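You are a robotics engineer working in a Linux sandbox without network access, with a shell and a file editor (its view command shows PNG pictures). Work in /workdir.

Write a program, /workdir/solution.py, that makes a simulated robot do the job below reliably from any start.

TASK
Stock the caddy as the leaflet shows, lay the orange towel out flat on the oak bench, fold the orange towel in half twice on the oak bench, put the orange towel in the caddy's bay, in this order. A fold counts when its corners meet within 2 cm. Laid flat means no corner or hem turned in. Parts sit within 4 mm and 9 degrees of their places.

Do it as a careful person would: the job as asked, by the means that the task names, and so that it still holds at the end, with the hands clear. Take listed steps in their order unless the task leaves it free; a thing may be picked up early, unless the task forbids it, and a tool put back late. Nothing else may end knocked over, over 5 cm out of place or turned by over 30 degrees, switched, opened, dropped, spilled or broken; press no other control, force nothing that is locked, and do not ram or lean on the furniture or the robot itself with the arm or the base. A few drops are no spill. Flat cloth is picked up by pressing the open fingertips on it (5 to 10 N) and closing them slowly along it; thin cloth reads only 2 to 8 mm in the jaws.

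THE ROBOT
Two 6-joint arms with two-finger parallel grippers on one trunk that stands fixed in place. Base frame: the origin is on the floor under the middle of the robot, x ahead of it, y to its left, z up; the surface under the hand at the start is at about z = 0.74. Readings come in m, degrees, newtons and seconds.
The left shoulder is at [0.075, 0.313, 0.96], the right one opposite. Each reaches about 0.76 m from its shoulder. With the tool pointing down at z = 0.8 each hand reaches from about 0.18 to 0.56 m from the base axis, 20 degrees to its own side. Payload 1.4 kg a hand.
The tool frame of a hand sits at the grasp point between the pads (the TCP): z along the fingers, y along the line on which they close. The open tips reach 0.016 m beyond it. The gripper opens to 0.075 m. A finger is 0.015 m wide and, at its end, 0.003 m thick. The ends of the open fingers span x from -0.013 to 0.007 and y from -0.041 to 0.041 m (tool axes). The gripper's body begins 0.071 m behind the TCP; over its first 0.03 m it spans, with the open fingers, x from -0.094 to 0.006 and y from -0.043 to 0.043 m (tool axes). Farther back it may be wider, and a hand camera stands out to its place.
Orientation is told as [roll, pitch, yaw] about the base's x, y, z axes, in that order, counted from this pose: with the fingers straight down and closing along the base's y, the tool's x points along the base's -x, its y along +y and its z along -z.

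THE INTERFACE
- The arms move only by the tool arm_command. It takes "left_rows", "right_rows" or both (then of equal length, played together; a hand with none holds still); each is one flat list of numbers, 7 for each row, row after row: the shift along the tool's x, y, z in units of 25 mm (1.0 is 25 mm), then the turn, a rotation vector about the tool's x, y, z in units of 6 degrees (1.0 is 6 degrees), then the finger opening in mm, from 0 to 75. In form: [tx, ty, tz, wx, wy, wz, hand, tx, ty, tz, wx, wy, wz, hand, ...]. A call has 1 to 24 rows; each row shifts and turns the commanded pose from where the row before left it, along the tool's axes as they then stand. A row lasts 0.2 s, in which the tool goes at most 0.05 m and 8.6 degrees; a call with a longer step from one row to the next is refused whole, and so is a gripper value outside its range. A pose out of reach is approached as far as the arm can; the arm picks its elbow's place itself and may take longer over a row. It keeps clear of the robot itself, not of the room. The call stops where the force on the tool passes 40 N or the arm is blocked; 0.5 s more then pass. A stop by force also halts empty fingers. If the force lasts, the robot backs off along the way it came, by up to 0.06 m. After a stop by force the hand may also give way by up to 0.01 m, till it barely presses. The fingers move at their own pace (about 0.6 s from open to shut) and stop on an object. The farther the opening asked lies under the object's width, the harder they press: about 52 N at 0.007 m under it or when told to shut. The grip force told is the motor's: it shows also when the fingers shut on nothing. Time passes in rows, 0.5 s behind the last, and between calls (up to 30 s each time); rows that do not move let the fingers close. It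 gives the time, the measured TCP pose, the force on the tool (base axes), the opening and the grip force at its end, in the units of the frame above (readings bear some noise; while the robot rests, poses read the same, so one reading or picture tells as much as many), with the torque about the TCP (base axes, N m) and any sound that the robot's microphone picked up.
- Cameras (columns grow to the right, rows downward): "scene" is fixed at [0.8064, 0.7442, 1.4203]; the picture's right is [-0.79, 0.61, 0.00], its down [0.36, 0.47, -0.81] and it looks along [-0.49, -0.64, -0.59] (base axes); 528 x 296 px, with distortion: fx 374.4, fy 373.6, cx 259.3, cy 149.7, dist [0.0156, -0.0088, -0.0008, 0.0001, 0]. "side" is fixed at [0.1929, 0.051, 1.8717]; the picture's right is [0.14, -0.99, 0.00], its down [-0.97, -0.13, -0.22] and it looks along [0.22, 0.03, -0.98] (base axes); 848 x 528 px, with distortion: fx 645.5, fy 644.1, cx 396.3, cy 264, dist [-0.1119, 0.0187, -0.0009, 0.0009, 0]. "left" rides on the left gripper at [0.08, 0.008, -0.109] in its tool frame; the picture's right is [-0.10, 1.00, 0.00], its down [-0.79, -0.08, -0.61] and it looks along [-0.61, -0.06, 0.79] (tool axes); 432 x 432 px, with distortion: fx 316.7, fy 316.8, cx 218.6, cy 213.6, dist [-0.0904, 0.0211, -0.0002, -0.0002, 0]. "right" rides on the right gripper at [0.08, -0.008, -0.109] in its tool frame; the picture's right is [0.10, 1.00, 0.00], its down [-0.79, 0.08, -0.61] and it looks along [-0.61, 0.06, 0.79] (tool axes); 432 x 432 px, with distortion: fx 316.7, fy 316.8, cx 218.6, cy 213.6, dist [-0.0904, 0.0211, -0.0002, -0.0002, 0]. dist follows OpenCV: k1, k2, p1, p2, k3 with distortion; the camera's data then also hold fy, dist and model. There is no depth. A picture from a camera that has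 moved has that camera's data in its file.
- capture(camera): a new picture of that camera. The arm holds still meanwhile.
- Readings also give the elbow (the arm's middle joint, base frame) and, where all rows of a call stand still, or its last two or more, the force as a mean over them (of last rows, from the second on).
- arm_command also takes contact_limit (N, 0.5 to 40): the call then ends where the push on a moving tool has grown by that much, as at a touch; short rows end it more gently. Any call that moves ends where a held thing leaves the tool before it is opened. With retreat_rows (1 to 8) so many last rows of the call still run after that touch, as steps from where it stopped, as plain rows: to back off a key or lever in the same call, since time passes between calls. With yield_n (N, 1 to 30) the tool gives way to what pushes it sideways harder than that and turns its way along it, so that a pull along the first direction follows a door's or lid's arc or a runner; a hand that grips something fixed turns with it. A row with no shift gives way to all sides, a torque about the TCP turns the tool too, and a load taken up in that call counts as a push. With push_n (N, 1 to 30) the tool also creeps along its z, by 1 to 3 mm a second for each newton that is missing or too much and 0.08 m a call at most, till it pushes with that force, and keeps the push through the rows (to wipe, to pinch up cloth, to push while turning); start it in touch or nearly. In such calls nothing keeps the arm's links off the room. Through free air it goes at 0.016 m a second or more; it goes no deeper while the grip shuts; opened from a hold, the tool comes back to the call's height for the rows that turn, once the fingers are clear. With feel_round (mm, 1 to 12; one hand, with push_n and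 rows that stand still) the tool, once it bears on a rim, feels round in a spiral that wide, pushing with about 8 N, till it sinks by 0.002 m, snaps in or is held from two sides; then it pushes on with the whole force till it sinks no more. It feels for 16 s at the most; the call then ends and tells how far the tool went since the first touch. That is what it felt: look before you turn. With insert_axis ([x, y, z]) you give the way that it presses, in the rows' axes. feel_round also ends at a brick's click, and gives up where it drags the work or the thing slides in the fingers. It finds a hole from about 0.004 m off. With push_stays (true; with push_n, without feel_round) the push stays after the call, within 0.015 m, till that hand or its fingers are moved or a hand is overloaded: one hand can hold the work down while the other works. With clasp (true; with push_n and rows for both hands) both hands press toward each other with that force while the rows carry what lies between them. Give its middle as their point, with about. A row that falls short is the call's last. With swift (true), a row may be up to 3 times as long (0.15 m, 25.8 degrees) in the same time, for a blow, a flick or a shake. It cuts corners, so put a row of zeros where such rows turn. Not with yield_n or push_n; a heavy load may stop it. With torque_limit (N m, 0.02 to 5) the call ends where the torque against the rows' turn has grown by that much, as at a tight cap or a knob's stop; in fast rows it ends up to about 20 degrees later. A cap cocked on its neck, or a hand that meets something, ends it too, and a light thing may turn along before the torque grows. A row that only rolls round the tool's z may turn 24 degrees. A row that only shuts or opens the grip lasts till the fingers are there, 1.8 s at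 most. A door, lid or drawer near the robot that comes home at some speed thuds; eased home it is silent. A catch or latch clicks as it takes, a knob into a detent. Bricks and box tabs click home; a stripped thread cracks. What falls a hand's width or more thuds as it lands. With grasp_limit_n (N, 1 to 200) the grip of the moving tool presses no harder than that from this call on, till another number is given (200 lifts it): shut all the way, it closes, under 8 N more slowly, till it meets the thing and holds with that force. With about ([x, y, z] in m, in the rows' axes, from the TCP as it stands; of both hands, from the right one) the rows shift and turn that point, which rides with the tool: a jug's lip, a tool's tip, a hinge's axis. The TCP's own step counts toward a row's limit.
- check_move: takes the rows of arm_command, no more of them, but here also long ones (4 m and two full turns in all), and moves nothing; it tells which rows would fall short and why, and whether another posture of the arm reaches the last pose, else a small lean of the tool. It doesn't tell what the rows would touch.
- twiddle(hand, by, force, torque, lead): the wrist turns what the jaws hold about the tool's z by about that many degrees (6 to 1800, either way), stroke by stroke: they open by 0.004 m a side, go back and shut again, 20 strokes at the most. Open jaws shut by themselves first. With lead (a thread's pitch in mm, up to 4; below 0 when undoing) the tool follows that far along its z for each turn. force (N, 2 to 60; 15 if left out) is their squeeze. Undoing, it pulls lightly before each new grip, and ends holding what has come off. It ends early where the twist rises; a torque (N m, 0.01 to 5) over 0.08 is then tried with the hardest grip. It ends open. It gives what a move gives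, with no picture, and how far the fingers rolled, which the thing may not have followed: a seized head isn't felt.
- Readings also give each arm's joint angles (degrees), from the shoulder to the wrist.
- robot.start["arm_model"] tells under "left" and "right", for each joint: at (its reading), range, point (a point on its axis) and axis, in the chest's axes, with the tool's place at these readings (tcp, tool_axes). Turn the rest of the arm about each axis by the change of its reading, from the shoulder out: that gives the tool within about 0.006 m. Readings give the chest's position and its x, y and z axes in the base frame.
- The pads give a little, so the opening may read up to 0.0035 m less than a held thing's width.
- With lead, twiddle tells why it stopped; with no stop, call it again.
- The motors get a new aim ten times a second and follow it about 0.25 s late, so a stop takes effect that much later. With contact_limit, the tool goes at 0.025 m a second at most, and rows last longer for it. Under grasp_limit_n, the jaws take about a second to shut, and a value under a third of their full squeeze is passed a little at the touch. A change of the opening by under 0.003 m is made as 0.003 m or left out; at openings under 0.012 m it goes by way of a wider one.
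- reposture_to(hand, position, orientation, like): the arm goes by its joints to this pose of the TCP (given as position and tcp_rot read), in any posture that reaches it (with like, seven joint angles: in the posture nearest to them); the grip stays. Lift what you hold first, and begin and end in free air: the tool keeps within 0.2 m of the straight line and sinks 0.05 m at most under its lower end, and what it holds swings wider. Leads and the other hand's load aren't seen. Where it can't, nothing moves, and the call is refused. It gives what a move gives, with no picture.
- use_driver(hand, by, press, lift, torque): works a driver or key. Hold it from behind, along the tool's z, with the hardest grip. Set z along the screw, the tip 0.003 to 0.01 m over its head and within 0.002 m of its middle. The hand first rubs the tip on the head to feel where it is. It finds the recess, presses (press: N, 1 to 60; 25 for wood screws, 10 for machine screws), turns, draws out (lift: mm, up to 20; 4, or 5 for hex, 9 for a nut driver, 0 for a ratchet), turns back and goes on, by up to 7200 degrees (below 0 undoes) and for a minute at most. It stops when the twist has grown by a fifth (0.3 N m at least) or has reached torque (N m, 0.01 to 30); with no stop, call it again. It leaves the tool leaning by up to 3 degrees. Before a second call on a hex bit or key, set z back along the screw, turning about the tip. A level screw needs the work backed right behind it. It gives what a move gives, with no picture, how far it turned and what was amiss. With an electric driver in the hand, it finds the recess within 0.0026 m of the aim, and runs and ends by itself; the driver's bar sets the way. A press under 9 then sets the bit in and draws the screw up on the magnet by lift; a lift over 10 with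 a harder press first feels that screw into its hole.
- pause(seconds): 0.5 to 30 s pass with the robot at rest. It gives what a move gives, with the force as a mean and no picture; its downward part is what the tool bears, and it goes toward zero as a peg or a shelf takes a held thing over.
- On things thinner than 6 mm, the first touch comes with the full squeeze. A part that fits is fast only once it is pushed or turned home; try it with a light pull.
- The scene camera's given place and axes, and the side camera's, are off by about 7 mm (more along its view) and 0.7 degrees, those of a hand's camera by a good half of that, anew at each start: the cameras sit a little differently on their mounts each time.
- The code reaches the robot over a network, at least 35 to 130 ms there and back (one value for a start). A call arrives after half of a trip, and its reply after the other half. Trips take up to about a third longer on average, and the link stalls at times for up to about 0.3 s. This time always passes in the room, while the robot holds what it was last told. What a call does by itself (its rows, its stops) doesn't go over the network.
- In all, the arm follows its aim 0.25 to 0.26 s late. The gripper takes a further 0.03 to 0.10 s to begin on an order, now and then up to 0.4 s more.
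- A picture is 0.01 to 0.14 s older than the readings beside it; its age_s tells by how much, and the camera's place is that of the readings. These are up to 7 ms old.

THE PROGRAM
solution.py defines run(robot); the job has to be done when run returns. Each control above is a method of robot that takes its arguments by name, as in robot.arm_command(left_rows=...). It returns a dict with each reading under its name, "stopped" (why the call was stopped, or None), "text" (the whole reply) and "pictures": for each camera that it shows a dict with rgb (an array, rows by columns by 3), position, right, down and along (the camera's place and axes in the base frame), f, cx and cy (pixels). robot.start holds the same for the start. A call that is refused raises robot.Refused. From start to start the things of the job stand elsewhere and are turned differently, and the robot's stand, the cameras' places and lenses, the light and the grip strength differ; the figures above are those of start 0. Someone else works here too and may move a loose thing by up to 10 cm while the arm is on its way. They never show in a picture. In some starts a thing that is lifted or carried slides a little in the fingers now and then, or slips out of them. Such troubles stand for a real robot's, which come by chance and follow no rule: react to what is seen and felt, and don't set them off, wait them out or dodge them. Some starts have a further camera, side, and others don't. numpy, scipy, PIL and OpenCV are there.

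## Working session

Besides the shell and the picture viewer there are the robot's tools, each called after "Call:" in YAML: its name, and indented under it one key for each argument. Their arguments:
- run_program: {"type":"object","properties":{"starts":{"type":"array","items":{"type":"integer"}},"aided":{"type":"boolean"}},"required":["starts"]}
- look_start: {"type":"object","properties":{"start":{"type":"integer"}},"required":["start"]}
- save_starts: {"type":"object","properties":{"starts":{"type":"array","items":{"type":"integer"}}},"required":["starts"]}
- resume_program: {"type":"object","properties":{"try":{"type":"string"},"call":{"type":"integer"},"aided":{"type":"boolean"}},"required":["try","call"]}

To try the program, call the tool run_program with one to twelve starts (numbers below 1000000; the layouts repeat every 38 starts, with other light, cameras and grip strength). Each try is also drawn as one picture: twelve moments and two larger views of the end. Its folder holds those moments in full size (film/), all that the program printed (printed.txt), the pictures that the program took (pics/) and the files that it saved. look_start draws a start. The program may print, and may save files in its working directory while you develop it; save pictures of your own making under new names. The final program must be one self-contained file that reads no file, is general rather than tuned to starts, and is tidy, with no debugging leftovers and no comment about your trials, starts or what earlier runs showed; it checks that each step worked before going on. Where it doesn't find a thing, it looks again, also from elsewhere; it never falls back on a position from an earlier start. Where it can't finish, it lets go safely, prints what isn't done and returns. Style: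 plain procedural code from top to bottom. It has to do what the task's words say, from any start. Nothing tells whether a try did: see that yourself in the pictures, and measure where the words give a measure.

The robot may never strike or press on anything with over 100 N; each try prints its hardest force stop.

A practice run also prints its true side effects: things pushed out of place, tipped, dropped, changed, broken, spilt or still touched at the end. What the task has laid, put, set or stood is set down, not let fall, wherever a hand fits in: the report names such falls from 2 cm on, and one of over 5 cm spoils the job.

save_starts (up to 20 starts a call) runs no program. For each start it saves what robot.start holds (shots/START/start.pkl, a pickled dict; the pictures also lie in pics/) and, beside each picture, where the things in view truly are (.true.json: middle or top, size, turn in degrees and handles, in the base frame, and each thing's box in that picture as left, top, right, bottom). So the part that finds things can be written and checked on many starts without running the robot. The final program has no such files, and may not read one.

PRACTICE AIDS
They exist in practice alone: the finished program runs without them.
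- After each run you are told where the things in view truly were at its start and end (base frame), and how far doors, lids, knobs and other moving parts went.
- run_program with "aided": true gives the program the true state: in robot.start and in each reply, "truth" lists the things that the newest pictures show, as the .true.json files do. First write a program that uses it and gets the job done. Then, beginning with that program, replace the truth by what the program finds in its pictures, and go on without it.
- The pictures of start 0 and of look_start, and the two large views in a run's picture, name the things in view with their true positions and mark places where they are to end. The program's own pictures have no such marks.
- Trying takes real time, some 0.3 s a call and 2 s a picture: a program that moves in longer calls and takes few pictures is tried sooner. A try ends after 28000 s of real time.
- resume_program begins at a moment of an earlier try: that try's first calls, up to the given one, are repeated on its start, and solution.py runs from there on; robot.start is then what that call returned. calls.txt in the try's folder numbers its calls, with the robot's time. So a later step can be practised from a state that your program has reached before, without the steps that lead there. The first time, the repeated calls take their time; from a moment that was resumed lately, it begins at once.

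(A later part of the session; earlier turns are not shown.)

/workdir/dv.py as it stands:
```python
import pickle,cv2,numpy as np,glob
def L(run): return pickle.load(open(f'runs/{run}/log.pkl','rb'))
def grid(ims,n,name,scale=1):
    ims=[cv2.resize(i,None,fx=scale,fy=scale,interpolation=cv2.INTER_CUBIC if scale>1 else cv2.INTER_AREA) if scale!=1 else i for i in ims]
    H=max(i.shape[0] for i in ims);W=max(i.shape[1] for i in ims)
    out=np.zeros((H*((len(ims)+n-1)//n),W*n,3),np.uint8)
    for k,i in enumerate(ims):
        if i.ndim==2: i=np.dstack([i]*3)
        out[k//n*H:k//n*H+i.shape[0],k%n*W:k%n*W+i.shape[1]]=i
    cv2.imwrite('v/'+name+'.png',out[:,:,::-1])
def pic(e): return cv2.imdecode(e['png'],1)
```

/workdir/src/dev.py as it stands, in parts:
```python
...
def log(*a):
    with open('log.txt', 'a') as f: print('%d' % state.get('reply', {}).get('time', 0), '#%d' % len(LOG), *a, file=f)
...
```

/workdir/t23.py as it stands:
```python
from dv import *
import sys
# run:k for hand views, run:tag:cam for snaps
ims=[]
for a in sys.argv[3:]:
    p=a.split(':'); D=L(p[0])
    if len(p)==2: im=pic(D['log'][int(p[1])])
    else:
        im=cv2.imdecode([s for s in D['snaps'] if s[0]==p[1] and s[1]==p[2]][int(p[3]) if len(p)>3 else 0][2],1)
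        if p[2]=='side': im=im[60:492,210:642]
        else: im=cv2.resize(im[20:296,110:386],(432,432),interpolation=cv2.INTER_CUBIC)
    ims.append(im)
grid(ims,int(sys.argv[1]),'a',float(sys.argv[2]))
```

```bash
cd /workdir && grep -E "^(7[0-9]|8[0-1]) " runs/035_start118/log.txt | cut -c1-330; sed -n 1,132p src/stock.py; python t23.py 3 1.0 035_start118:16 035_start118:17 035_start118:18
```

```text
70 #16 move l 12  [0.6517 0.3092 0.9067] [0.3 0.5 2.5] 52.8  
70 #17 pick yellow m0.94 n97 err[-6.2 -0.8 -1. ] tilt 0
70 #17 travel l 0.0 0.005 [0.07  0.027]
73 #17 move l 8  [0.7187 0.3298 0.8733] [ 0.3 -0.5 -0.6] 52.8  
73 #18 again yellow m0.90 n66 err[-6.6  0.1 -2.8] tilt 0
75 #18 move l 7  [0.7557 0.3426 0.8054] [-0.7 -1.6  2.2] 52.8  
76 #18 gripped yellow 0.0262
78 #18 move l 5  [0.7555 0.3447 0.8292] [-1.4  1.9 -6.3] 0.0 stopped in row 5 (left hand): the held thing left the tool; the commanded pose is now the measured one 
80 #18 move l 4  [0.718  0.3301 0.8712] [ 0.1 -1.1 -0.9] 52.4  
80 #18 plan left yellow 12.7 (61, 0.066, 15.6, 16.0, 0.0217)
80 #18 plan right yellow 15.0 (40, 0.058, 16.0, 16.0, 0.0106)
80 #18 travel l 0.0 0.005 [0.026 0.057]


# ---------------------------------------------------------------- stocking the caddy

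# Heights above its foot at which each supply may be gripped, the best first.
GRIP_HEIGHTS = {"yellow": (0.058, 0.066, 0.073), "white": (0.066, 0.076, 0.084), "red": (0.056, 0.064), "blue": (0.072, 0.082),
                "pink": (0.048, 0.056), "purple": (0.044, 0.054), "green": (0.044, 0.052, 0.058)}
GRIP_WIDTHS = {"yellow": 0.024, "white": 0.032, "red": 0.05, "blue": 0.036, "pink": 0.021, "purple": 0.027, "green": 0.052}
SOFT_GRIP = 25
TILTS = (-20, -10, 0, 10, 20, 30, 40, 50, 56, 61)


def standing(name, foot):
    return {"name": name, "at": np.array(foot, float), "axes": np.eye(3)}


def in_tool(thing, pose):
    return dict(thing, at=(thing["at"] - pose[0]) @ pose[1], axes=pose[1].T @ thing["axes"])


def in_room(held, pose):
    return dict(held, at=pose[0] + pose[1] @ held["at"], axes=pose[1] @ held["axes"])


def open_for(name, spare):
    return min(0.075, 2 * max(r for _, r in ENVELOPES[name]) + spare)


def best_approach(hand, name, foot, tilt, height, spare, strain=0):
    """The best way for the hand to come to, or leave, the supply standing at foot: merit, pose, and the way back."""
    best, opening = (-1e9, None, None), open_for(name, spare)
    for turn in sorted(range(-105, 106, 15), key=abs):
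        yaw = bearing(foot - ARM_BASE[hand]) + turn
        pose = foot + UP * height, tool_axes(yaw, tilt)
        reach = within_reach(hand, pose) + strain
        if reach < 0 or 12 + 4 - 0.03 * abs(turn) < best[0]:
            continue
        gap = clearance(hand, pose, opening, None, (name,))
        for back in (unit(UP - pose[1][:, 2]), UP, -pose[1][:, 2]):
            if 1000 * min(gap, 0.012) + 4 - 0.03 * abs(turn) <= best[0]:
                break
            way_gap = min(clearance(hand, (pose[0] + d * back, pose[1]), opening, None, (name,)) for d in (0.025, 0.05, 0.08))
            way_reach = min(reach, *(within_reach(hand, (pose[0] + way, pose[1])) + strain for way in (0.08 * back, 0.035 * UP)))
            merit = 1000 * min(gap, way_gap, 0.012) + 0.5 * min(way_reach, 8) - 0.03 * abs(turn)
            if way_reach >= 0 and merit > best[0]:
                best = merit, pose, back
    return best


def plan_grip(hand, name, source, target, strain=0):
    """The tilt and height of grip that suit both ends of a carry: merit, and the approaches at both ends."""
    best = -1e9, None, None
    for tilt in TILTS:
        for rank, height in enumerate(GRIP_HEIGHTS[name]):
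            body = gripper_balls(round(1000 * GRIP_WIDTHS[name]))[1]
            own_gap = (gap_to_supply(standing(name, np.zeros(3)), UP * height + body[:, :3] @ tool_axes(0, tilt).T) - body[:, 3]).min()
            eye = UP * height + tool_axes(0, tilt) @ state["mount"][hand][0]
            foot_out_of_sight = tilt - math.degrees(math.atan2(-eye[0] - GRIP_WIDTHS[name] / 2, eye[2] + 0.01)) + 10
            cost = 1.0 * rank + 0.04 * abs(tilt - 15) + 500 * max(0.0, 0.008 - own_gap) + 0.3 * max(0.0, foot_out_of_sight) * (hand == "right")
            if own_gap < 0.002 or 16 - cost < best[0]:
                continue
            there = best_approach(hand, name, target, tilt, height, 0.012, strain)
            here = best_approach(hand, name, source, tilt, height, 0.02, strain) if there[0] - cost > best[0] else there
            if min(here[0], there[0]) - cost > best[0]:
                best = min(here[0], there[0]) - cost, here[1:], there[1:]
                log_plan = (tilt, height, round(here[0], 1), round(there[0], 1), round(own_gap, 4))  #dev
    log('plan', hand, name, round(best[0], 1), log_plan if best[1] else None)  #dev
    return best


def handover_spots(name):
    """Free places on the bench that both hands reach, the best first."""
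    points = MAP_POINTS[::5, ::5].reshape(-1, 3)
    room = np.minimum(gaps(points + 0.005 * UP, ("bench", name)), 2 * (points[:, 0] - state["front"]))
    left, right = (np.linalg.norm((points - ARM_BASE[hand])[:, :2], axis=1) for hand in OTHER)
    merit = np.minimum(room, 0.09) - 0.6 * np.maximum(left - 0.45, 0) - 0.6 * np.maximum(right - 0.42, 0) - np.maximum(0.3 - right, 0) - np.maximum(0.3 - points[:, 0], 0)
    spots = []
    for k in np.argsort(-np.where(room > 0.035, merit, -9))[:200]:
        if room[k] > 0.035 and all(np.linalg.norm(points[k] - other) > 0.07 for other in spots):
            spots.append(points[k])
    return spots[:5]


def see_held(hand, view):
    """Measures how the supply sits in the fingers, where it may have slid down; False if it isn't seen there."""
    held, (p, R) = state["held"][hand], view["tool"]
    expected, best = in_room(held, view["tool"]), None
    log('carried', held["name"], truth_of(expected), 'tool', np.round(np.degrees(rotvec(expected['axes']))[:2]), round(width_now(hand) * 1000, 1))  #dev
    pivot = cross(R[:, 1], expected["at"] - p)
    ways = np.array([[*(0.0007 * R[:, 0]), 0, 0, 0], [*(0.0007 * R[:, 2]), 0, 0, 0], [*(0.0007 * R[:, 1]), 0, 0, 0],
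                     [*(0.008 * pivot), *(0.008 * R[:, 1])], [0, 0, 0, *(0.008 * unit(cross(R[:, 1], expected["axes"][:, 2])))]])
    others = list(state["things"].values())
    for drop in np.arange(0, 0.025, 0.004):
        seen = fit_thing(view, dict(expected, at=expected["at"] - drop * expected["axes"][:, 2]), np.vstack([ways, [*(-0.002 * (drop > 0) * UP), 0, 0, 0]]), others, (5, 3, 2.5))
        merit = seen["match"] - 0.15 * (drop > 0) if seen else 0.0
        if merit > (best[0] if best else 0.3):
            best = merit, seen
    log('held', hand, held["name"], None if best is None else (round(best[1]["match"], 2), np.round((best[1]["at"] - expected["at"]) * 1000, 1)), truth_of(best[1]) if best else '')  #dev
    if best:
        state["held"][hand] = in_tool(dict(held, at=best[1]["at"], axes=best[1]["axes"]), view["tool"])
    return bool(best)


def holding(hand):
    return state["held"][hand] is not None and width_now(hand) > 0.4 * GRIP_WIDTHS[state["held"][hand]["name"]]


def look_closely(hand, name, R):
    """Looks at a supply from the side that the axes R come from. Gives it as seen, or forgets it."""
    known = state["things"][name]
    middle = known["at"] + 0.6 * HEIGHTS[name] * UP
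    turn = wrap(bearing(R[:, 1]) - 90 - bearing(middle - ARM_BASE[hand]))
    for way in ((turn, min(20.0, math.degrees(math.asin(-R[2, 0]))), 0.24), (turn / 2, 5, 0.33), (-50 if turn > 0 else 50, 5, 0.3)):
        view = look_at(hand, middle, *way)
        seen = view and spot(view, name)
        log('pick', name, truth_of(seen) if seen else None)  #dev
        if seen:
            record(view, seen, 0.012)
            update(view)
            return seen
    del state["things"][name]
    return None


def pick(hand, name, approach):
    """Takes the supply up; False if it wasn't where it had been, or wasn't caught."""
    (p, R), back = approach
    was = state["things"][name]["at"]
    state["grip"][hand] = 1000 * open_for(name, 0.02)
    seen = look_closely(hand, name, R)
    if not seen or np.linalg.norm((seen["at"] - was)[:2]) > 0.012:
        return False
```

View /workdir/v/a.png

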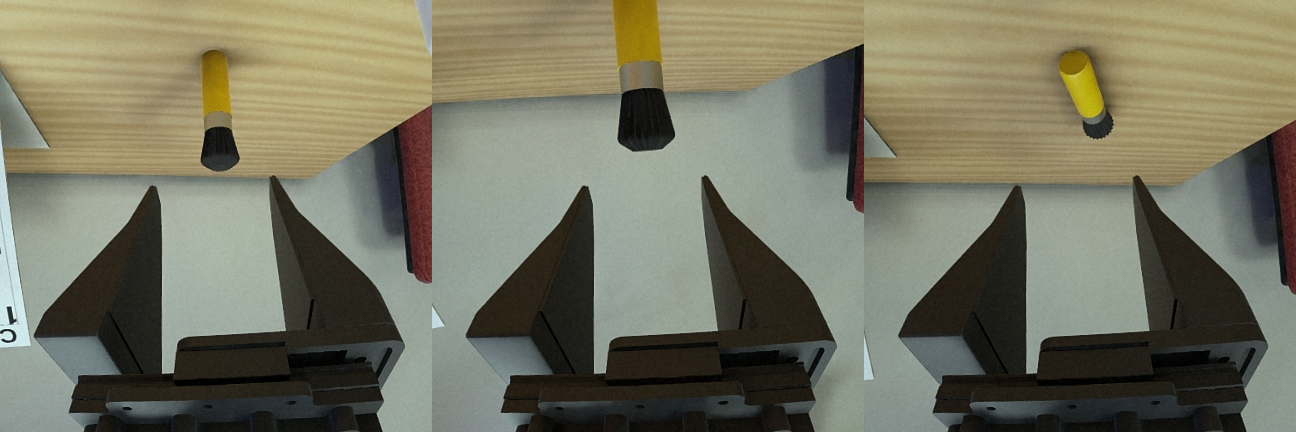

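```bash
cd /workdir && grep -c "gripped" runs/0[0-9][0-9]_start*/log.txt | awk -F: '$2>0{n++; g+=$2} END{print n" runs with stocking", g" grips"}'; grep -H -E "left the tool|LOST|slid" runs/*/log.txt | cut -c1-200 | head -30; grep -v -E " (move|nudge|travel|carried|held|hover|plan) " runs/035_start125/log.txt | awk '/MARK stocked/{exit} {print}' | grep -E "STOCK|ASIDE|found|feel|LOST|UPDATE|MOVED" | cut -c1-150
```

```text
56 runs with stocking 753 grips
runs/005_start8/log.txt:raw left 17.2 [0.358, 0.1375, 0.7612] [-1.6, -0.4, -13.7] F [0.9, -0.3, 1.6] [-1.49, 0.36, 8.69] 0.004 0.1 stopped in row 9 (left hand): the held thing left the tool; the comma
runs/008_start0/log.txt:left 12.6 [0.549 0.214 0.761] err [ 8.8 -5.3 19.4] F [0.8, -0.4, 0.3] 0.006 stopped in row 8 (left hand): the held thing left the tool; the commanded pose is now the measured o
runs/008_start0/log.txt:right 12.6 [0.582 0.068 0.752] err [ 1.8  4.4 10. ] F [-1.5, -0.9, 1.6] 0.007 stopped in row 8 (left hand): the held thing left the tool; the commanded pose is now the measured
runs/017_start12/log.txt:90 #21 closed left 0.04 [4.7 1.5 4.5] [-0.1, 0.4, 0.1] 0.0193 stopped in row 5 (left hand): the held thing left the tool; the commanded pose is now the measured one 
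runs/029_start12/log.txt:454 #9 move l 14 t [0.2749 0.1353 0.915 ] [ -0.6   2.6 -11.2] 5.8 stopped in row 14 (left hand): the held thing left the tool; the commanded pose is now the measured one 
runs/033_start40/log.txt:1639 #179 move l 5  [0.5617 0.1308 0.7718] [0.1 0.8 2.5] 4.6 stopped in row 5 (right hand): the held thing left the tool; the commanded pose is now the measured one stops so f
runs/033_start40/log.txt:1639 #179 move r 5  [ 0.5649 -0.129   0.7708] [2.8 0.6 1.5] 0.0 stopped in row 5 (right hand): the held thing left the tool; the commanded pose is now the measured one stops s
runs/033_start43/log.txt:1158 #131 move l 5  [0.5633 0.2404 0.7721] [ 1.1 -0.8  2.5] 0.0 stopped in row 4 (right hand): the held thing left the tool; the commanded pose is now the measured one 
runs/033_start43/log.txt:1158 #131 move r 5  [0.5829 0.0288 0.7757] [ 6.7 -0.5  6.8] 0.0 stopped in row 4 (right hand): the held thing left the tool; the commanded pose is now the measured one 
runs/033_start48/log.txt:1307 #150 move l 6  [ 0.3887 -0.1207  0.7769] [3.1 1.8 1.4] 0.0 stopped in row 6 (left hand): the held thing left the tool; the commanded pose is now the measured one 
runs/034_start76/log.txt:953 #120 move l 4  [0.4231 0.1915 0.7723] [2.1 0.9 2.6] 0.0 stopped in row 4 (left hand): the held thing left the tool; the commanded pose is now the measured one 
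runs/034_start76/log.txt:953 #120 move r 4  [ 0.3839 -0.0398  0.7711] [0.4 2.2 1.4] 5.7 stopped in row 4 (left hand): the held thing left the tool; the commanded pose is now the measured one 
runs/034_start78/log.txt:1085 #132 move l 9 t [0.4276 0.1297 0.7713] [0.6 1.1 1. ] 5.0 stopped in row 1 (right hand): the held thing left the tool; the commanded pose is now the measured one 
runs/034_start78/log.txt:1085 #132 move r 9 t [ 0.4217 -0.1093  0.7731] [-0.1 -0.  -0.1] 0.0 stopped in row 1 (right hand): the held thing left the tool; the commanded pose is now the measured one 
runs/034_start82/log.txt:764 #103 move l 4  [0.2567 0.2244 0.7701] [ 3.8 -2.4  2.4] 3.9 stopped in row 4 (right hand): the held thing left the tool; the commanded pose is now the measured one 
runs/034_start82/log.txt:764 #103 move r 4  [ 0.277  -0.0006  0.7717] [1.7 1.5 2. ] 0.0 stopped in row 4 (right hand): the held thing left the tool; the commanded pose is now the measured one 
runs/034_start83/log.txt:754 #100 move l 4  [0.2951 0.0883 0.7672] [ 2.   0.9 -1.8] 4.6 stopped in row 4 (right hand): the held thing left the tool; the commanded pose is now the measured one 
runs/034_start83/log.txt:754 #100 move r 4  [ 0.3019 -0.1465  0.7693] [-1.1 -2.1 -0.4] 0.0 stopped in row 4 (right hand): the held thing left the tool; the commanded pose is now the measured one 
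runs/034_start84/log.txt:875 #108 nudge l [ 0.5  1.2 -0.2] [1.6 0.2 0.5] stopped in row 1 (right hand): the held thing left the tool; the commanded pose is now the measured one
runs/035_start118/log.txt:78 #18 move l 5  [0.7555 0.3447 0.8292] [-1.4  1.9 -6.3] 0.0 stopped in row 5 (left hand): the held thing left the tool; the commanded pose is now the measured one 
runs/035_start125/log.txt:1091 #124 move l 14 t [0.5036 0.1015 0.7611] [ 14.8 -10.3  29.9] 5.1 stopped in row 13 (left hand): the held thing left the tool; the commanded pose is now the measured one h
runs/035_start125/log.txt:1091 #124 move r 14 t [ 0.5091 -0.0755  0.7649] [ 8.3 12.  35.4] 9.0 stopped in row 13 (left hand): the held thing left the tool; the commanded pose is now the measured one h
runs/035_start125/log.txt:1094 #124 nudge r [-2.5 -1.3 -0.9] [-0.2  0.   0.7] stopped in row 1 (left hand): the held thing left the tool; the commanded pose is now the measured one
runs/035_start125/log.txt:1096 #124 move l 3 t [0.5036 0.1009 0.7606] [15.3 -8.7 26.9] 3.5 stopped in row 2 (left hand): the held thing left the tool; the commanded pose is now the measured one head p
runs/035_start125/log.txt:1096 #124 move r 3 t [ 0.5031 -0.0772  0.7624] [11.8 10.3 26.2] 8.6 stopped in row 2 (left hand): the held thing left the tool; the commanded pose is now the measured one hea
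runs/035_start125/log.txt:1361 #142 move l 14 t [0.2626 0.1511 0.7612] [  2.6 -13.5  11.7] 3.9 stopped in row 13 (left hand): the held thing left the tool; the commanded pose is now the measured one h
runs/035_start125/log.txt:1361 #142 move r 14 t [0.3129 0.0136 0.7642] [21.  39.8 26.4] 10.9 stopped in row 13 (left hand): the held thing left the tool; the commanded pose is now the measured one hea
runs/035_start125/log.txt:1608 #159 move l 14 t [0.4595 0.275  0.7613] [ 1.6 -2.8 23. ] 6.6 stopped in row 12 (right hand): the held thing left the tool; the commanded pose is now the measured one hea
runs/035_start125/log.txt:1608 #159 move r 14 t [0.303  0.1317 0.7614] [19.8 34.7 29.7] 4.7 stopped in row 12 (right hand): the held thing left the tool; the commanded pose is now the measured one hea
runs/035_start129/log.txt:788 #105 move l 14 t [0.315  0.1326 0.7616] [-3.7 -7.1 15.2] 5.6 stopped in row 13 (right hand): the held thing left the tool; the commanded pose is now the measured one 
143 #24 STOCK yellow True miss[  2.4  -2.1 -22. ] tilt 0
226 #34 STOCK white True miss[  1.2  -2.1 -22. ] tilt 0
320 #44 feel [ 0.4 -0.  -0.6] [0.2, 1.0, 9.0] None the right tool went since the first touch: [-0.0005, -0.0029, -0.0005] | head pan, tilt: [-7.9, 65.
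347 #46 feel [ 0.7 -1.5 -0.2] [0.3, 0.7, 6.9] None the right tool went since the first touch: [0.0005, -0.0036, -0.0001] | head pan, tilt: [-7.9, 65.7
376 #48 feel [ 1.   1.7 -0.3] [1.3, 0.6, 5.9] None the right tool went since the first touch: [-0.0011, -0.0028, -0.0006] | head pan, tilt: [-7.9, 65.
404 #50 feel [ 1.2  0.5 -1.3] [-0.1, 0.0, 6.3] None the right tool went since the first touch: [-0.0019, -0.0007, -0.001] | head pan, tilt: [-7.9, 65.
434 #53 feel [ 1.3 -0.5 -0.4] [0.6, 0.4, 5.9] None the right tool went since the first touch: [-0.0008, -0.0024, -0.0004] | head pan, tilt: [-7.9, 65.
464 #55 feel [ 0.4  0.5 -0.6] [0.2, 0.2, 6.5] None the right tool went since the first touch: [-0.0015, -0.0015, -0.0007] | head pan, tilt: [-7.9, 65.
493 #57 feel [ 0.8  1.  -1. ] [0.1, -0.9, 5.6] None the right tool went since the first touch: [-0.0019, -0.0014, -0.001] | head pan, tilt: [-7.9, 65.
521 #59 feel [-0.2  0.4 -0. ] [0.9, 0.7, 6.0] None the right tool went since the first touch: [0.0, -0.0034, -0.0002] | head pan, tilt: [-7.9, 65.7]
554 #62 feel [ 1.2  0.1 -0.5] [1.5, 1.1, 5.7] None the right tool went since the first touch: [-0.0009, -0.0026, -0.0004] | head pan, tilt: [-7.9, 65.
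581 #64 feel [ 0.9 -0.4 -0.2] [1.0, 1.3, 5.1] None the right tool went since the first touch: [0.0001, -0.0035, -0.0002] | head pan, tilt: [-7.9, 65.7
611 #66 feel [ 1.6  0.3 -0.5] [-1.2, 0.0, 4.5] None the right tool went since the first touch: [-0.0009, -0.0027, -0.0005] | head pan, tilt: [-7.9, 65
638 #68 feel [ 1.2 -0.1 -0. ] [1.8, 0.9, 6.8] None the right tool went since the first touch: [0.0, -0.0032, -0.0003] | head pan, tilt: [-7.9, 65.7]
641 #69 ASIDE red right
698 #76 STOCK red True miss[  2.2  -2.6 -22. ] tilt 0
777 #86 STOCK blue True miss[  0.4  -1.2 -22. ] tilt 0
867 #96 STOCK pink True miss[  2.3  -3.6 -22. ] tilt 0
913 #101 STOCK purple True miss[  1.1  -0.7 -22. ] tilt 0
999 #111 STOCK green True miss[  2.3  -2.9 -22. ] tilt 0
```

```bash
cd /workdir && cat > t63.py <<'EOF'
# per-layer offsets through fold 2 and the stows
import sys,re,glob,json,numpy as np
run=sys.argv[1]
def nums(s): return np.array([float(x) for x in re.findall(r'-?\d+\.?\d*(?:e-?\d+)?',s)])
def C(l): return np.array(json.loads(re.search(r'\[\[.*?\]\]',l).group(0)))
for f in sorted(glob.glob('runs/%s_start*/log.txt'%run), key=lambda s:int(re.search(r'start(\d+)',s).group(1))):
    s=int(re.search(r'start(\d+)',f).group(1)); order=None; on=False
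    if len(sys.argv)>2 and str(s) not in sys.argv[2:]: continue
    for l in open(f):
        w=l.split()
        if len(w)<3 or not w[0].isdigit(): continue
        if w[2]=='fold2':
            c0=last; o=np.argsort(c0[:,1]); R,Lf=o[:2],o[2:]
            L1,L2=R[np.argsort(c0[R,2])]; L4,L3=Lf[np.argsort(c0[Lf,2])]; order=[L1,L2,L3,L4]
            way=(c0[R].mean(0)-c0[Lf].mean(0))*[1,1,0]; way/=np.linalg.norm(way); on=True; print('\n%d'%s,end=' ')
        elif w[2]=='stow' and on:
            v=nums(' '.join(w[3:])); way2=np.array([v[8],v[9],0]); yaw=np.radians(v[5]-90); way=np.array([np.cos(yaw),np.sin(yaw),0]); print('\n    stow near%d lean%d t%d'%(v[0]*1000,v[16],v[6]),end=' ')
        elif w[2]=='shove' and on: print('\n    shove',end=' ')
        elif w[2]=='closed' and on: v=nums(' '.join(w[4:])); print('cl',v[:6].round().astype(int).tolist(),'w%.1f'%(v[9]*1000),end=' ')
        elif w[2]=='TOWEL':
            last=C(l)
            if on and w[3] in('seen','end'):
                if w[3]=='end': way=way2
                lat=np.array([-way[1],way[0],0]); c=last[order]-last[order[1]]
                print('a',(c@way).round().astype(int).tolist(),'l',(c@lat).round().astype(int).tolist(),'z',(last[order,2]-740).tolist(),end=' ')
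                if w[3]=='end': on=False
        elif w[2]=='ROUND': on=False
print()
EOF
python t63.py 035 | sed 's/, /,/g'
```

```text
129 cl [-2,11,-2,2,-3,-16] w8.0 a [3,0,18,-8] l [-15,0,-5,-7] z [5,9,4,39] 
    stow near40 lean0 t12 cl [-4,8,-3,0,-1,5] w17.8 a [6,0,16,-6] l [-18,0,-2,-19] z [3,9,3,19] 
    shove a [6,0,18,-9] l [-18,0,-1,-20] z [3,9,3,18] 
    stow near78 lean32 t24 cl [-11,2,-3,1,-2,2] w14.3 a [0,0,18,-11] l [-20,0,-9,-21] z [3,9,3,22] 
    stow near40 lean22 t12 cl [-4,7,0,-1,-1,2] w18.2 a [6,0,16,-9] l [-12,0,-6,-23] z [9,15,9,29] 
130 cl [1,14,-2,3,-2,-14] w8.7 a [1,0,12,-8] l [-2,0,9,7] z [3,9,24,25] 
    stow near78 lean32 t6 cl [8,10,-2,-1,1,14] w13.2 a [-1,0,7,-11] l [-1,0,4,-2] z [3,9,16,22] 
    stow near40 lean32 t6 cl [0,2,-3,-1,0,16] w14.1 a [-3,0,6,-11] l [-4,0,0,-6] z [3,8,17,25] 
    stow near78 lean0 t0 cl [2,9,-3,0,0,13] w14.7 a [-5,0,-1,-23] l [-1,0,-4,-7] z [9,14,22,31] 
132 cl [0,11,-1,3,-1,-16] w9.9 a [-2,0,11,-3] l [-16,0,-1,-14] z [-1,9,15,19] 
    stow near78 lean0 t12 cl [4,12,2,0,-1,10] w9.4 a [-8,0,8,-2] l [-9,0,-8,-22] z [3,6,12,15] 
    shove a [-9,0,8,-4] l [-10,0,-7,-21] z [3,6,12,15] 
    stow near40 lean0 t0 cl [1,14,-1,-1,-2,16] w12.2 a [-14,0,12,0] l [-10,0,0,-16] z [3,3,13,17] 
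    stow near78 lean22 t18 cl [-12,32,3,0,0,22] w12.9 a [-10,0,0,-17] l [-3,0,-2,-15] z [20,37,46,35] 
133 cl [2,7,-1,3,-1,-16] w6.6 a [-7,0,19,-4] l [-3,0,10,5] z [3,7,7,32] 
    stow near40 lean0 t6 cl [3,29,0,-1,-1,19] w10.9 a [-20,0,11,-10] l [-11,0,9,-5] z [4,3,4,27] 
    stow near78 lean32 t12 cl [0,20,-2,0,0,18] w15.0 a [-37,0,14,-12] l [-20,0,10,-9] z [4,3,3,23] 
    stow near40 lean22 t6 cl [-3,22,-1,-2,-1,18] w16.8 a [-35,0,14,-10] l [29,0,7,-11] z [9,9,9,22] 
137 cl [3,5,-1,1,0,-15] w8.7 a [0,0,13,-6] l [-3,0,10,5] z [5,10,8,33] 
    stow near40 lean0 t6 cl [14,20,-2,0,2,20] w14.3 a [4,0,9,-5] l [-1,0,9,-2] z [3,16,8,26] 
    stow near78 lean32 t12 cl [1,17,0,0,0,13] w12.2 a [-21,0,7,-8] l [-13,0,8,-3] z [3,3,3,21] 
    stow near40 lean22 t18 cl [4,10,0,-1,0,13] w12.2 a [-40,0,9,1] l [-30,0,7,6] z [9,9,9,24] 
138 cl [1,7,-2,0,0,-11] w12.4 a [3,0,18,-6] l [2,0,5,-5] z [3,8,17,22] 
    shove a [2,0,17,-7] l [2,0,5,-4] z [3,8,17,22] 
    stow near40 lean32 t18 cl [-1,11,1,-2,-2,15] w12.2 a [-55,0,19,-4] l [58,0,3,-4] z [2,3,6,16] 
    stow near78 lean0 t12 cl [-3,11,0,-1,-1,16] w13.3 a [-53,0,15,-11] l [51,0,8,-3] z [8,9,13,35] 
144 cl [3,-5,-1,2,0,-13] w8.7 a [5,0,12,-16] l [-2,0,24,13] z [4,10,18,19] 
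151 cl [4,-7,-3,1,1,-18] w6.3 a [-5,0,1,-24] l [-8,0,6,-15] z [3,9,16,19] 
    stow near40 lean32 t12 cl [1,23,0,-1,0,19] w15.8 a [-1,0,1,-16] l [-7,0,4,-16] z [3,9,14,21] 
    stow near78 lean0 t12 cl [0,8,0,-2,0,13] w11.7 a [-60,0,-1,-23] l [57,0,1,-17] z [2,3,10,15] 
    stow near40 lean0 t12 cl [-3,28,3,-2,-2,21] w12.4 a [-15,0,0,-23] l [-16,0,3,-15] z [9,9,16,26] 
```

```bash
cd /workdir && for s in 138 151 133; do echo == $s; awk '$3=="stow"{n++} n>=1' runs/035_start$s/log.txt | grep -E "TOWEL (seen|scooped|3pinched|3up|3down|opened)| stow |pressed" | head -$([ $s = 138 ] && echo 8 || echo 16) | sed -E 's/ +/ /g; s/, /,/g' | cut -c1-130; done
```

```text
== 138
1143 #141 stow 0.04 10.9 [ 0.32 -0.009 0.746 5.467 18. 10.065] [ 0.1 -1. 0. ] [ 0.317 0.024 0.764 5.467 18. 32. ] [18.0,18.0,18.0,
1166 #141 pressed right [ 2.3 2.5 -0.3 0.8 0.5 -0. ] [1.3,1.6,11.5] stops so far: 3,the hardest at 40 N
1171 #142 TOWEL scooped [[249,-18,798],[265,-45,743],[263,-45,749],[272,-51,753]] 0.21 0.799 
1173 #143 TOWEL 3pinched [[248,3,813],[291,-52,747],[278,-50,763],[288,-54,781]] 0.21 0.822 
1176 #143 TOWEL 3up [[233,63,952],[306,-5,880],[259,-3,912],[273,-6,931]] 0.11 0.967 
1185 #144 TOWEL 3down [[239,-12,785],[291,31,741],[256,-21,743],[274,-34,754]] 0.23 0.807 
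1188 #145 TOWEL opened [[233,-27,758],[289,28,742],[236,-32,743],[242,-51,745]] 0.26 0.774 
1211 #149 TOWEL seen [[232,-28,756],[289,28,742],[236,-32,743],[241,-51,746]] 0.27 0.774 
== 151
898 #125 stow 0.04 11.9 [ 0.376 -0.093 0.746 5.853 12. 10.065] [ 0.1 -0.99 0. ] [ 0.373 -0.063 0.764 5.853 12. 32. ] [12.0,12.0,12
912 #125 pressed right [-0.5 -2.3 -0.5 -0. -0.5 -0.9] [0.0,0.9,13.8] 
918 #126 TOWEL scooped [[339,-79,783],[354,-95,743],[357,-91,756],[361,-91,762]] 0.22 0.796 
920 #127 TOWEL 3pinched [[343,-59,797],[356,-83,759],[360,-78,772],[364,-76,781]] 0.22 0.812 
923 #127 TOWEL 3up [[328,-30,945],[341,-61,911],[345,-55,923],[350,-50,932]] 0.11 0.959 
932 #128 TOWEL 3down [[326,-82,793],[341,-88,750],[343,-87,766],[348,-87,776]] 0.23 0.804 
934 #129 TOWEL opened [[326,-105,765],[337,-121,743],[344,-121,750],[348,-123,755]] 0.26 0.784 
955 #133 TOWEL seen [[326,-109,761],[337,-123,743],[344,-123,749],[348,-124,754]] 0.26 0.784 
955 #133 stow 0.078 11.9 [ 0.405 -0.087 0.746 10.3 12. 10.065] [ 0.18 -0.98 0. ] [ 0.4 -0.057 0.764 10.3 12. -0. ] [12.0,12.0,12.0
970 #133 pressed right [ 0. -1.6 -0.7 0.3 0.5 -0.8] [-0.9,1.6,15.0] 
978 #134 TOWEL scooped [[335,-120,782],[353,-134,743],[367,-135,743],[371,-134,748]] 0.23 0.804 
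980 #135 TOWEL 3pinched [[331,-111,789],[355,-133,743],[366,-131,749],[367,-131,763]] 0.21 0.813 
983 #135 TOWEL 3up [[311,-13,932],[402,-79,868],[351,-82,903],[352,-82,917]] 0.11 0.964 
992 #136 TOWEL 3down [[316,-71,792],[385,-43,741],[355,-99,754],[357,-100,768]] 0.22 0.817 
994 #137 TOWEL opened [[319,-87,756],[385,-39,741],[340,-108,743],[342,-107,750]] 0.26 0.787 
1015 #141 TOWEL seen [[318,-89,755],[384,-40,742],[339,-109,743],[340,-108,750]] 0.26 0.786 
== 133
1378 #156 stow 0.04 11.8 [ 0.294 -0.075 0.746 -0.015 6. 10.065] [-0. -1. 0.] [ 0.294 -0.038 0.764 -0.015 6. -0. ] [6.0,6.0,6.0,6.0
1394 #156 pressed right [ 1.8 1.4 -0.5 0.3 0.1 -0.7] [-1.3,0.0,14.4] stops so far: 5,the hardest at 40 N
1400 #157 TOWEL scooped [[273,-51,796],[272,-80,743],[265,-65,758],[274,-69,752]] 0.23 0.796 
1402 #158 TOWEL 3pinched [[272,-31,806],[270,-68,764],[267,-50,770],[278,-59,770]] 0.23 0.806 
1405 #158 TOWEL 3up [[261,-10,952],[262,-55,921],[259,-33,921],[270,-42,925]] 0.12 0.952 
1413 #159 TOWEL 3down [[263,-23,803],[259,-60,762],[261,-46,772],[273,-54,775]] 0.23 0.803 
1416 #160 TOWEL opened [[258,-79,770],[251,-70,744],[262,-89,744],[271,-100,744]] 0.28 0.775 
1437 #164 TOWEL seen [[257,-80,767],[251,-70,744],[262,-90,743],[271,-101,744]] 0.28 0.775 
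1437 #164 stow 0.078 11.9 [ 0.331 -0.055 0.746 10.368 12. 10.065] [ 0.18 -0.98 0. ] [ 0.324 -0.02 0.764 10.368 12. 32. ] [12.0,12.
1454 #164 pressed right [ 0.4 -2.7 -0.9 0.6 -0.2 -1. ] [-0.4,0.0,13.6] stops so far: 5,the hardest at 40 N
1459 #165 TOWEL scooped [[270,-65,793],[274,-79,743],[288,-89,743],[288,-90,750]] 0.23 0.793 
1461 #166 TOWEL 3pinched [[267,-30,813],[269,-73,762],[287,-79,762],[289,-81,768]] 0.22 0.813 
1465 #166 TOWEL 3up [[259,32,948],[239,-37,904],[266,-50,910],[271,-53,916]] 0.11 0.956 
1473 #167 TOWEL 3down [[255,-38,810],[239,-50,757],[270,-63,743],[275,-72,753]] 0.24 0.81 
1476 #168 TOWEL opened [[253,-81,765],[237,-58,744],[263,-91,743],[276,-102,743]] 0.28 0.781 
1497 #172 TOWEL seen [[252,-81,763],[237,-58,744],[263,-91,743],[275,-103,743]] 0.28 0.779 
```

```bash
cd /workdir && python t23.py 4 0.8 035_start138:140 035_start138:141 035_start138:142 035_start138:143 035_start151:132 035_start151:133 035_start151:134 035_start151:135 035_start138:scooped:scene:1 035_start138:3up:scene 035_start151:scooped:scene:2 035_start151:3up:scene:1; grep -E "^11(6[6-9]|7[0-3]) " runs/035_start138/log.txt | grep -v TOWEL | cut -c1-200
```

```text
1166 #141 nudge r [ 0. -0. -0.] [ 1.3  1.6 11.5] 
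1166 #141 pressed right [ 2.3  2.5 -0.3  0.8  0.5 -0. ] [1.3, 1.6, 11.5] stops so far: 3, the hardest at 40 N
1169 #142 move r 20 t [ 0.3194 -0.0092  0.7611] [34.8 18.6 45.3] 30.2  right hand out of reach, approached as far as the arm can: row 12 (row 12: the arm would meet the robot's body; short by 0.005 m 
1171 #142 closed right [-1.1 11.1  1.1 -1.9 -1.6 14.7] [0.2, -4.2, 17.5] 0.0122 scoop 32 stops so far: 3, the hardest at 40 N
1173 #143 move r 5  [ 0.3274 -0.0033  0.7862] [ 8.4 -2.5 13.2] 8.5  stops so far: 3, the hardest at 40 N
```

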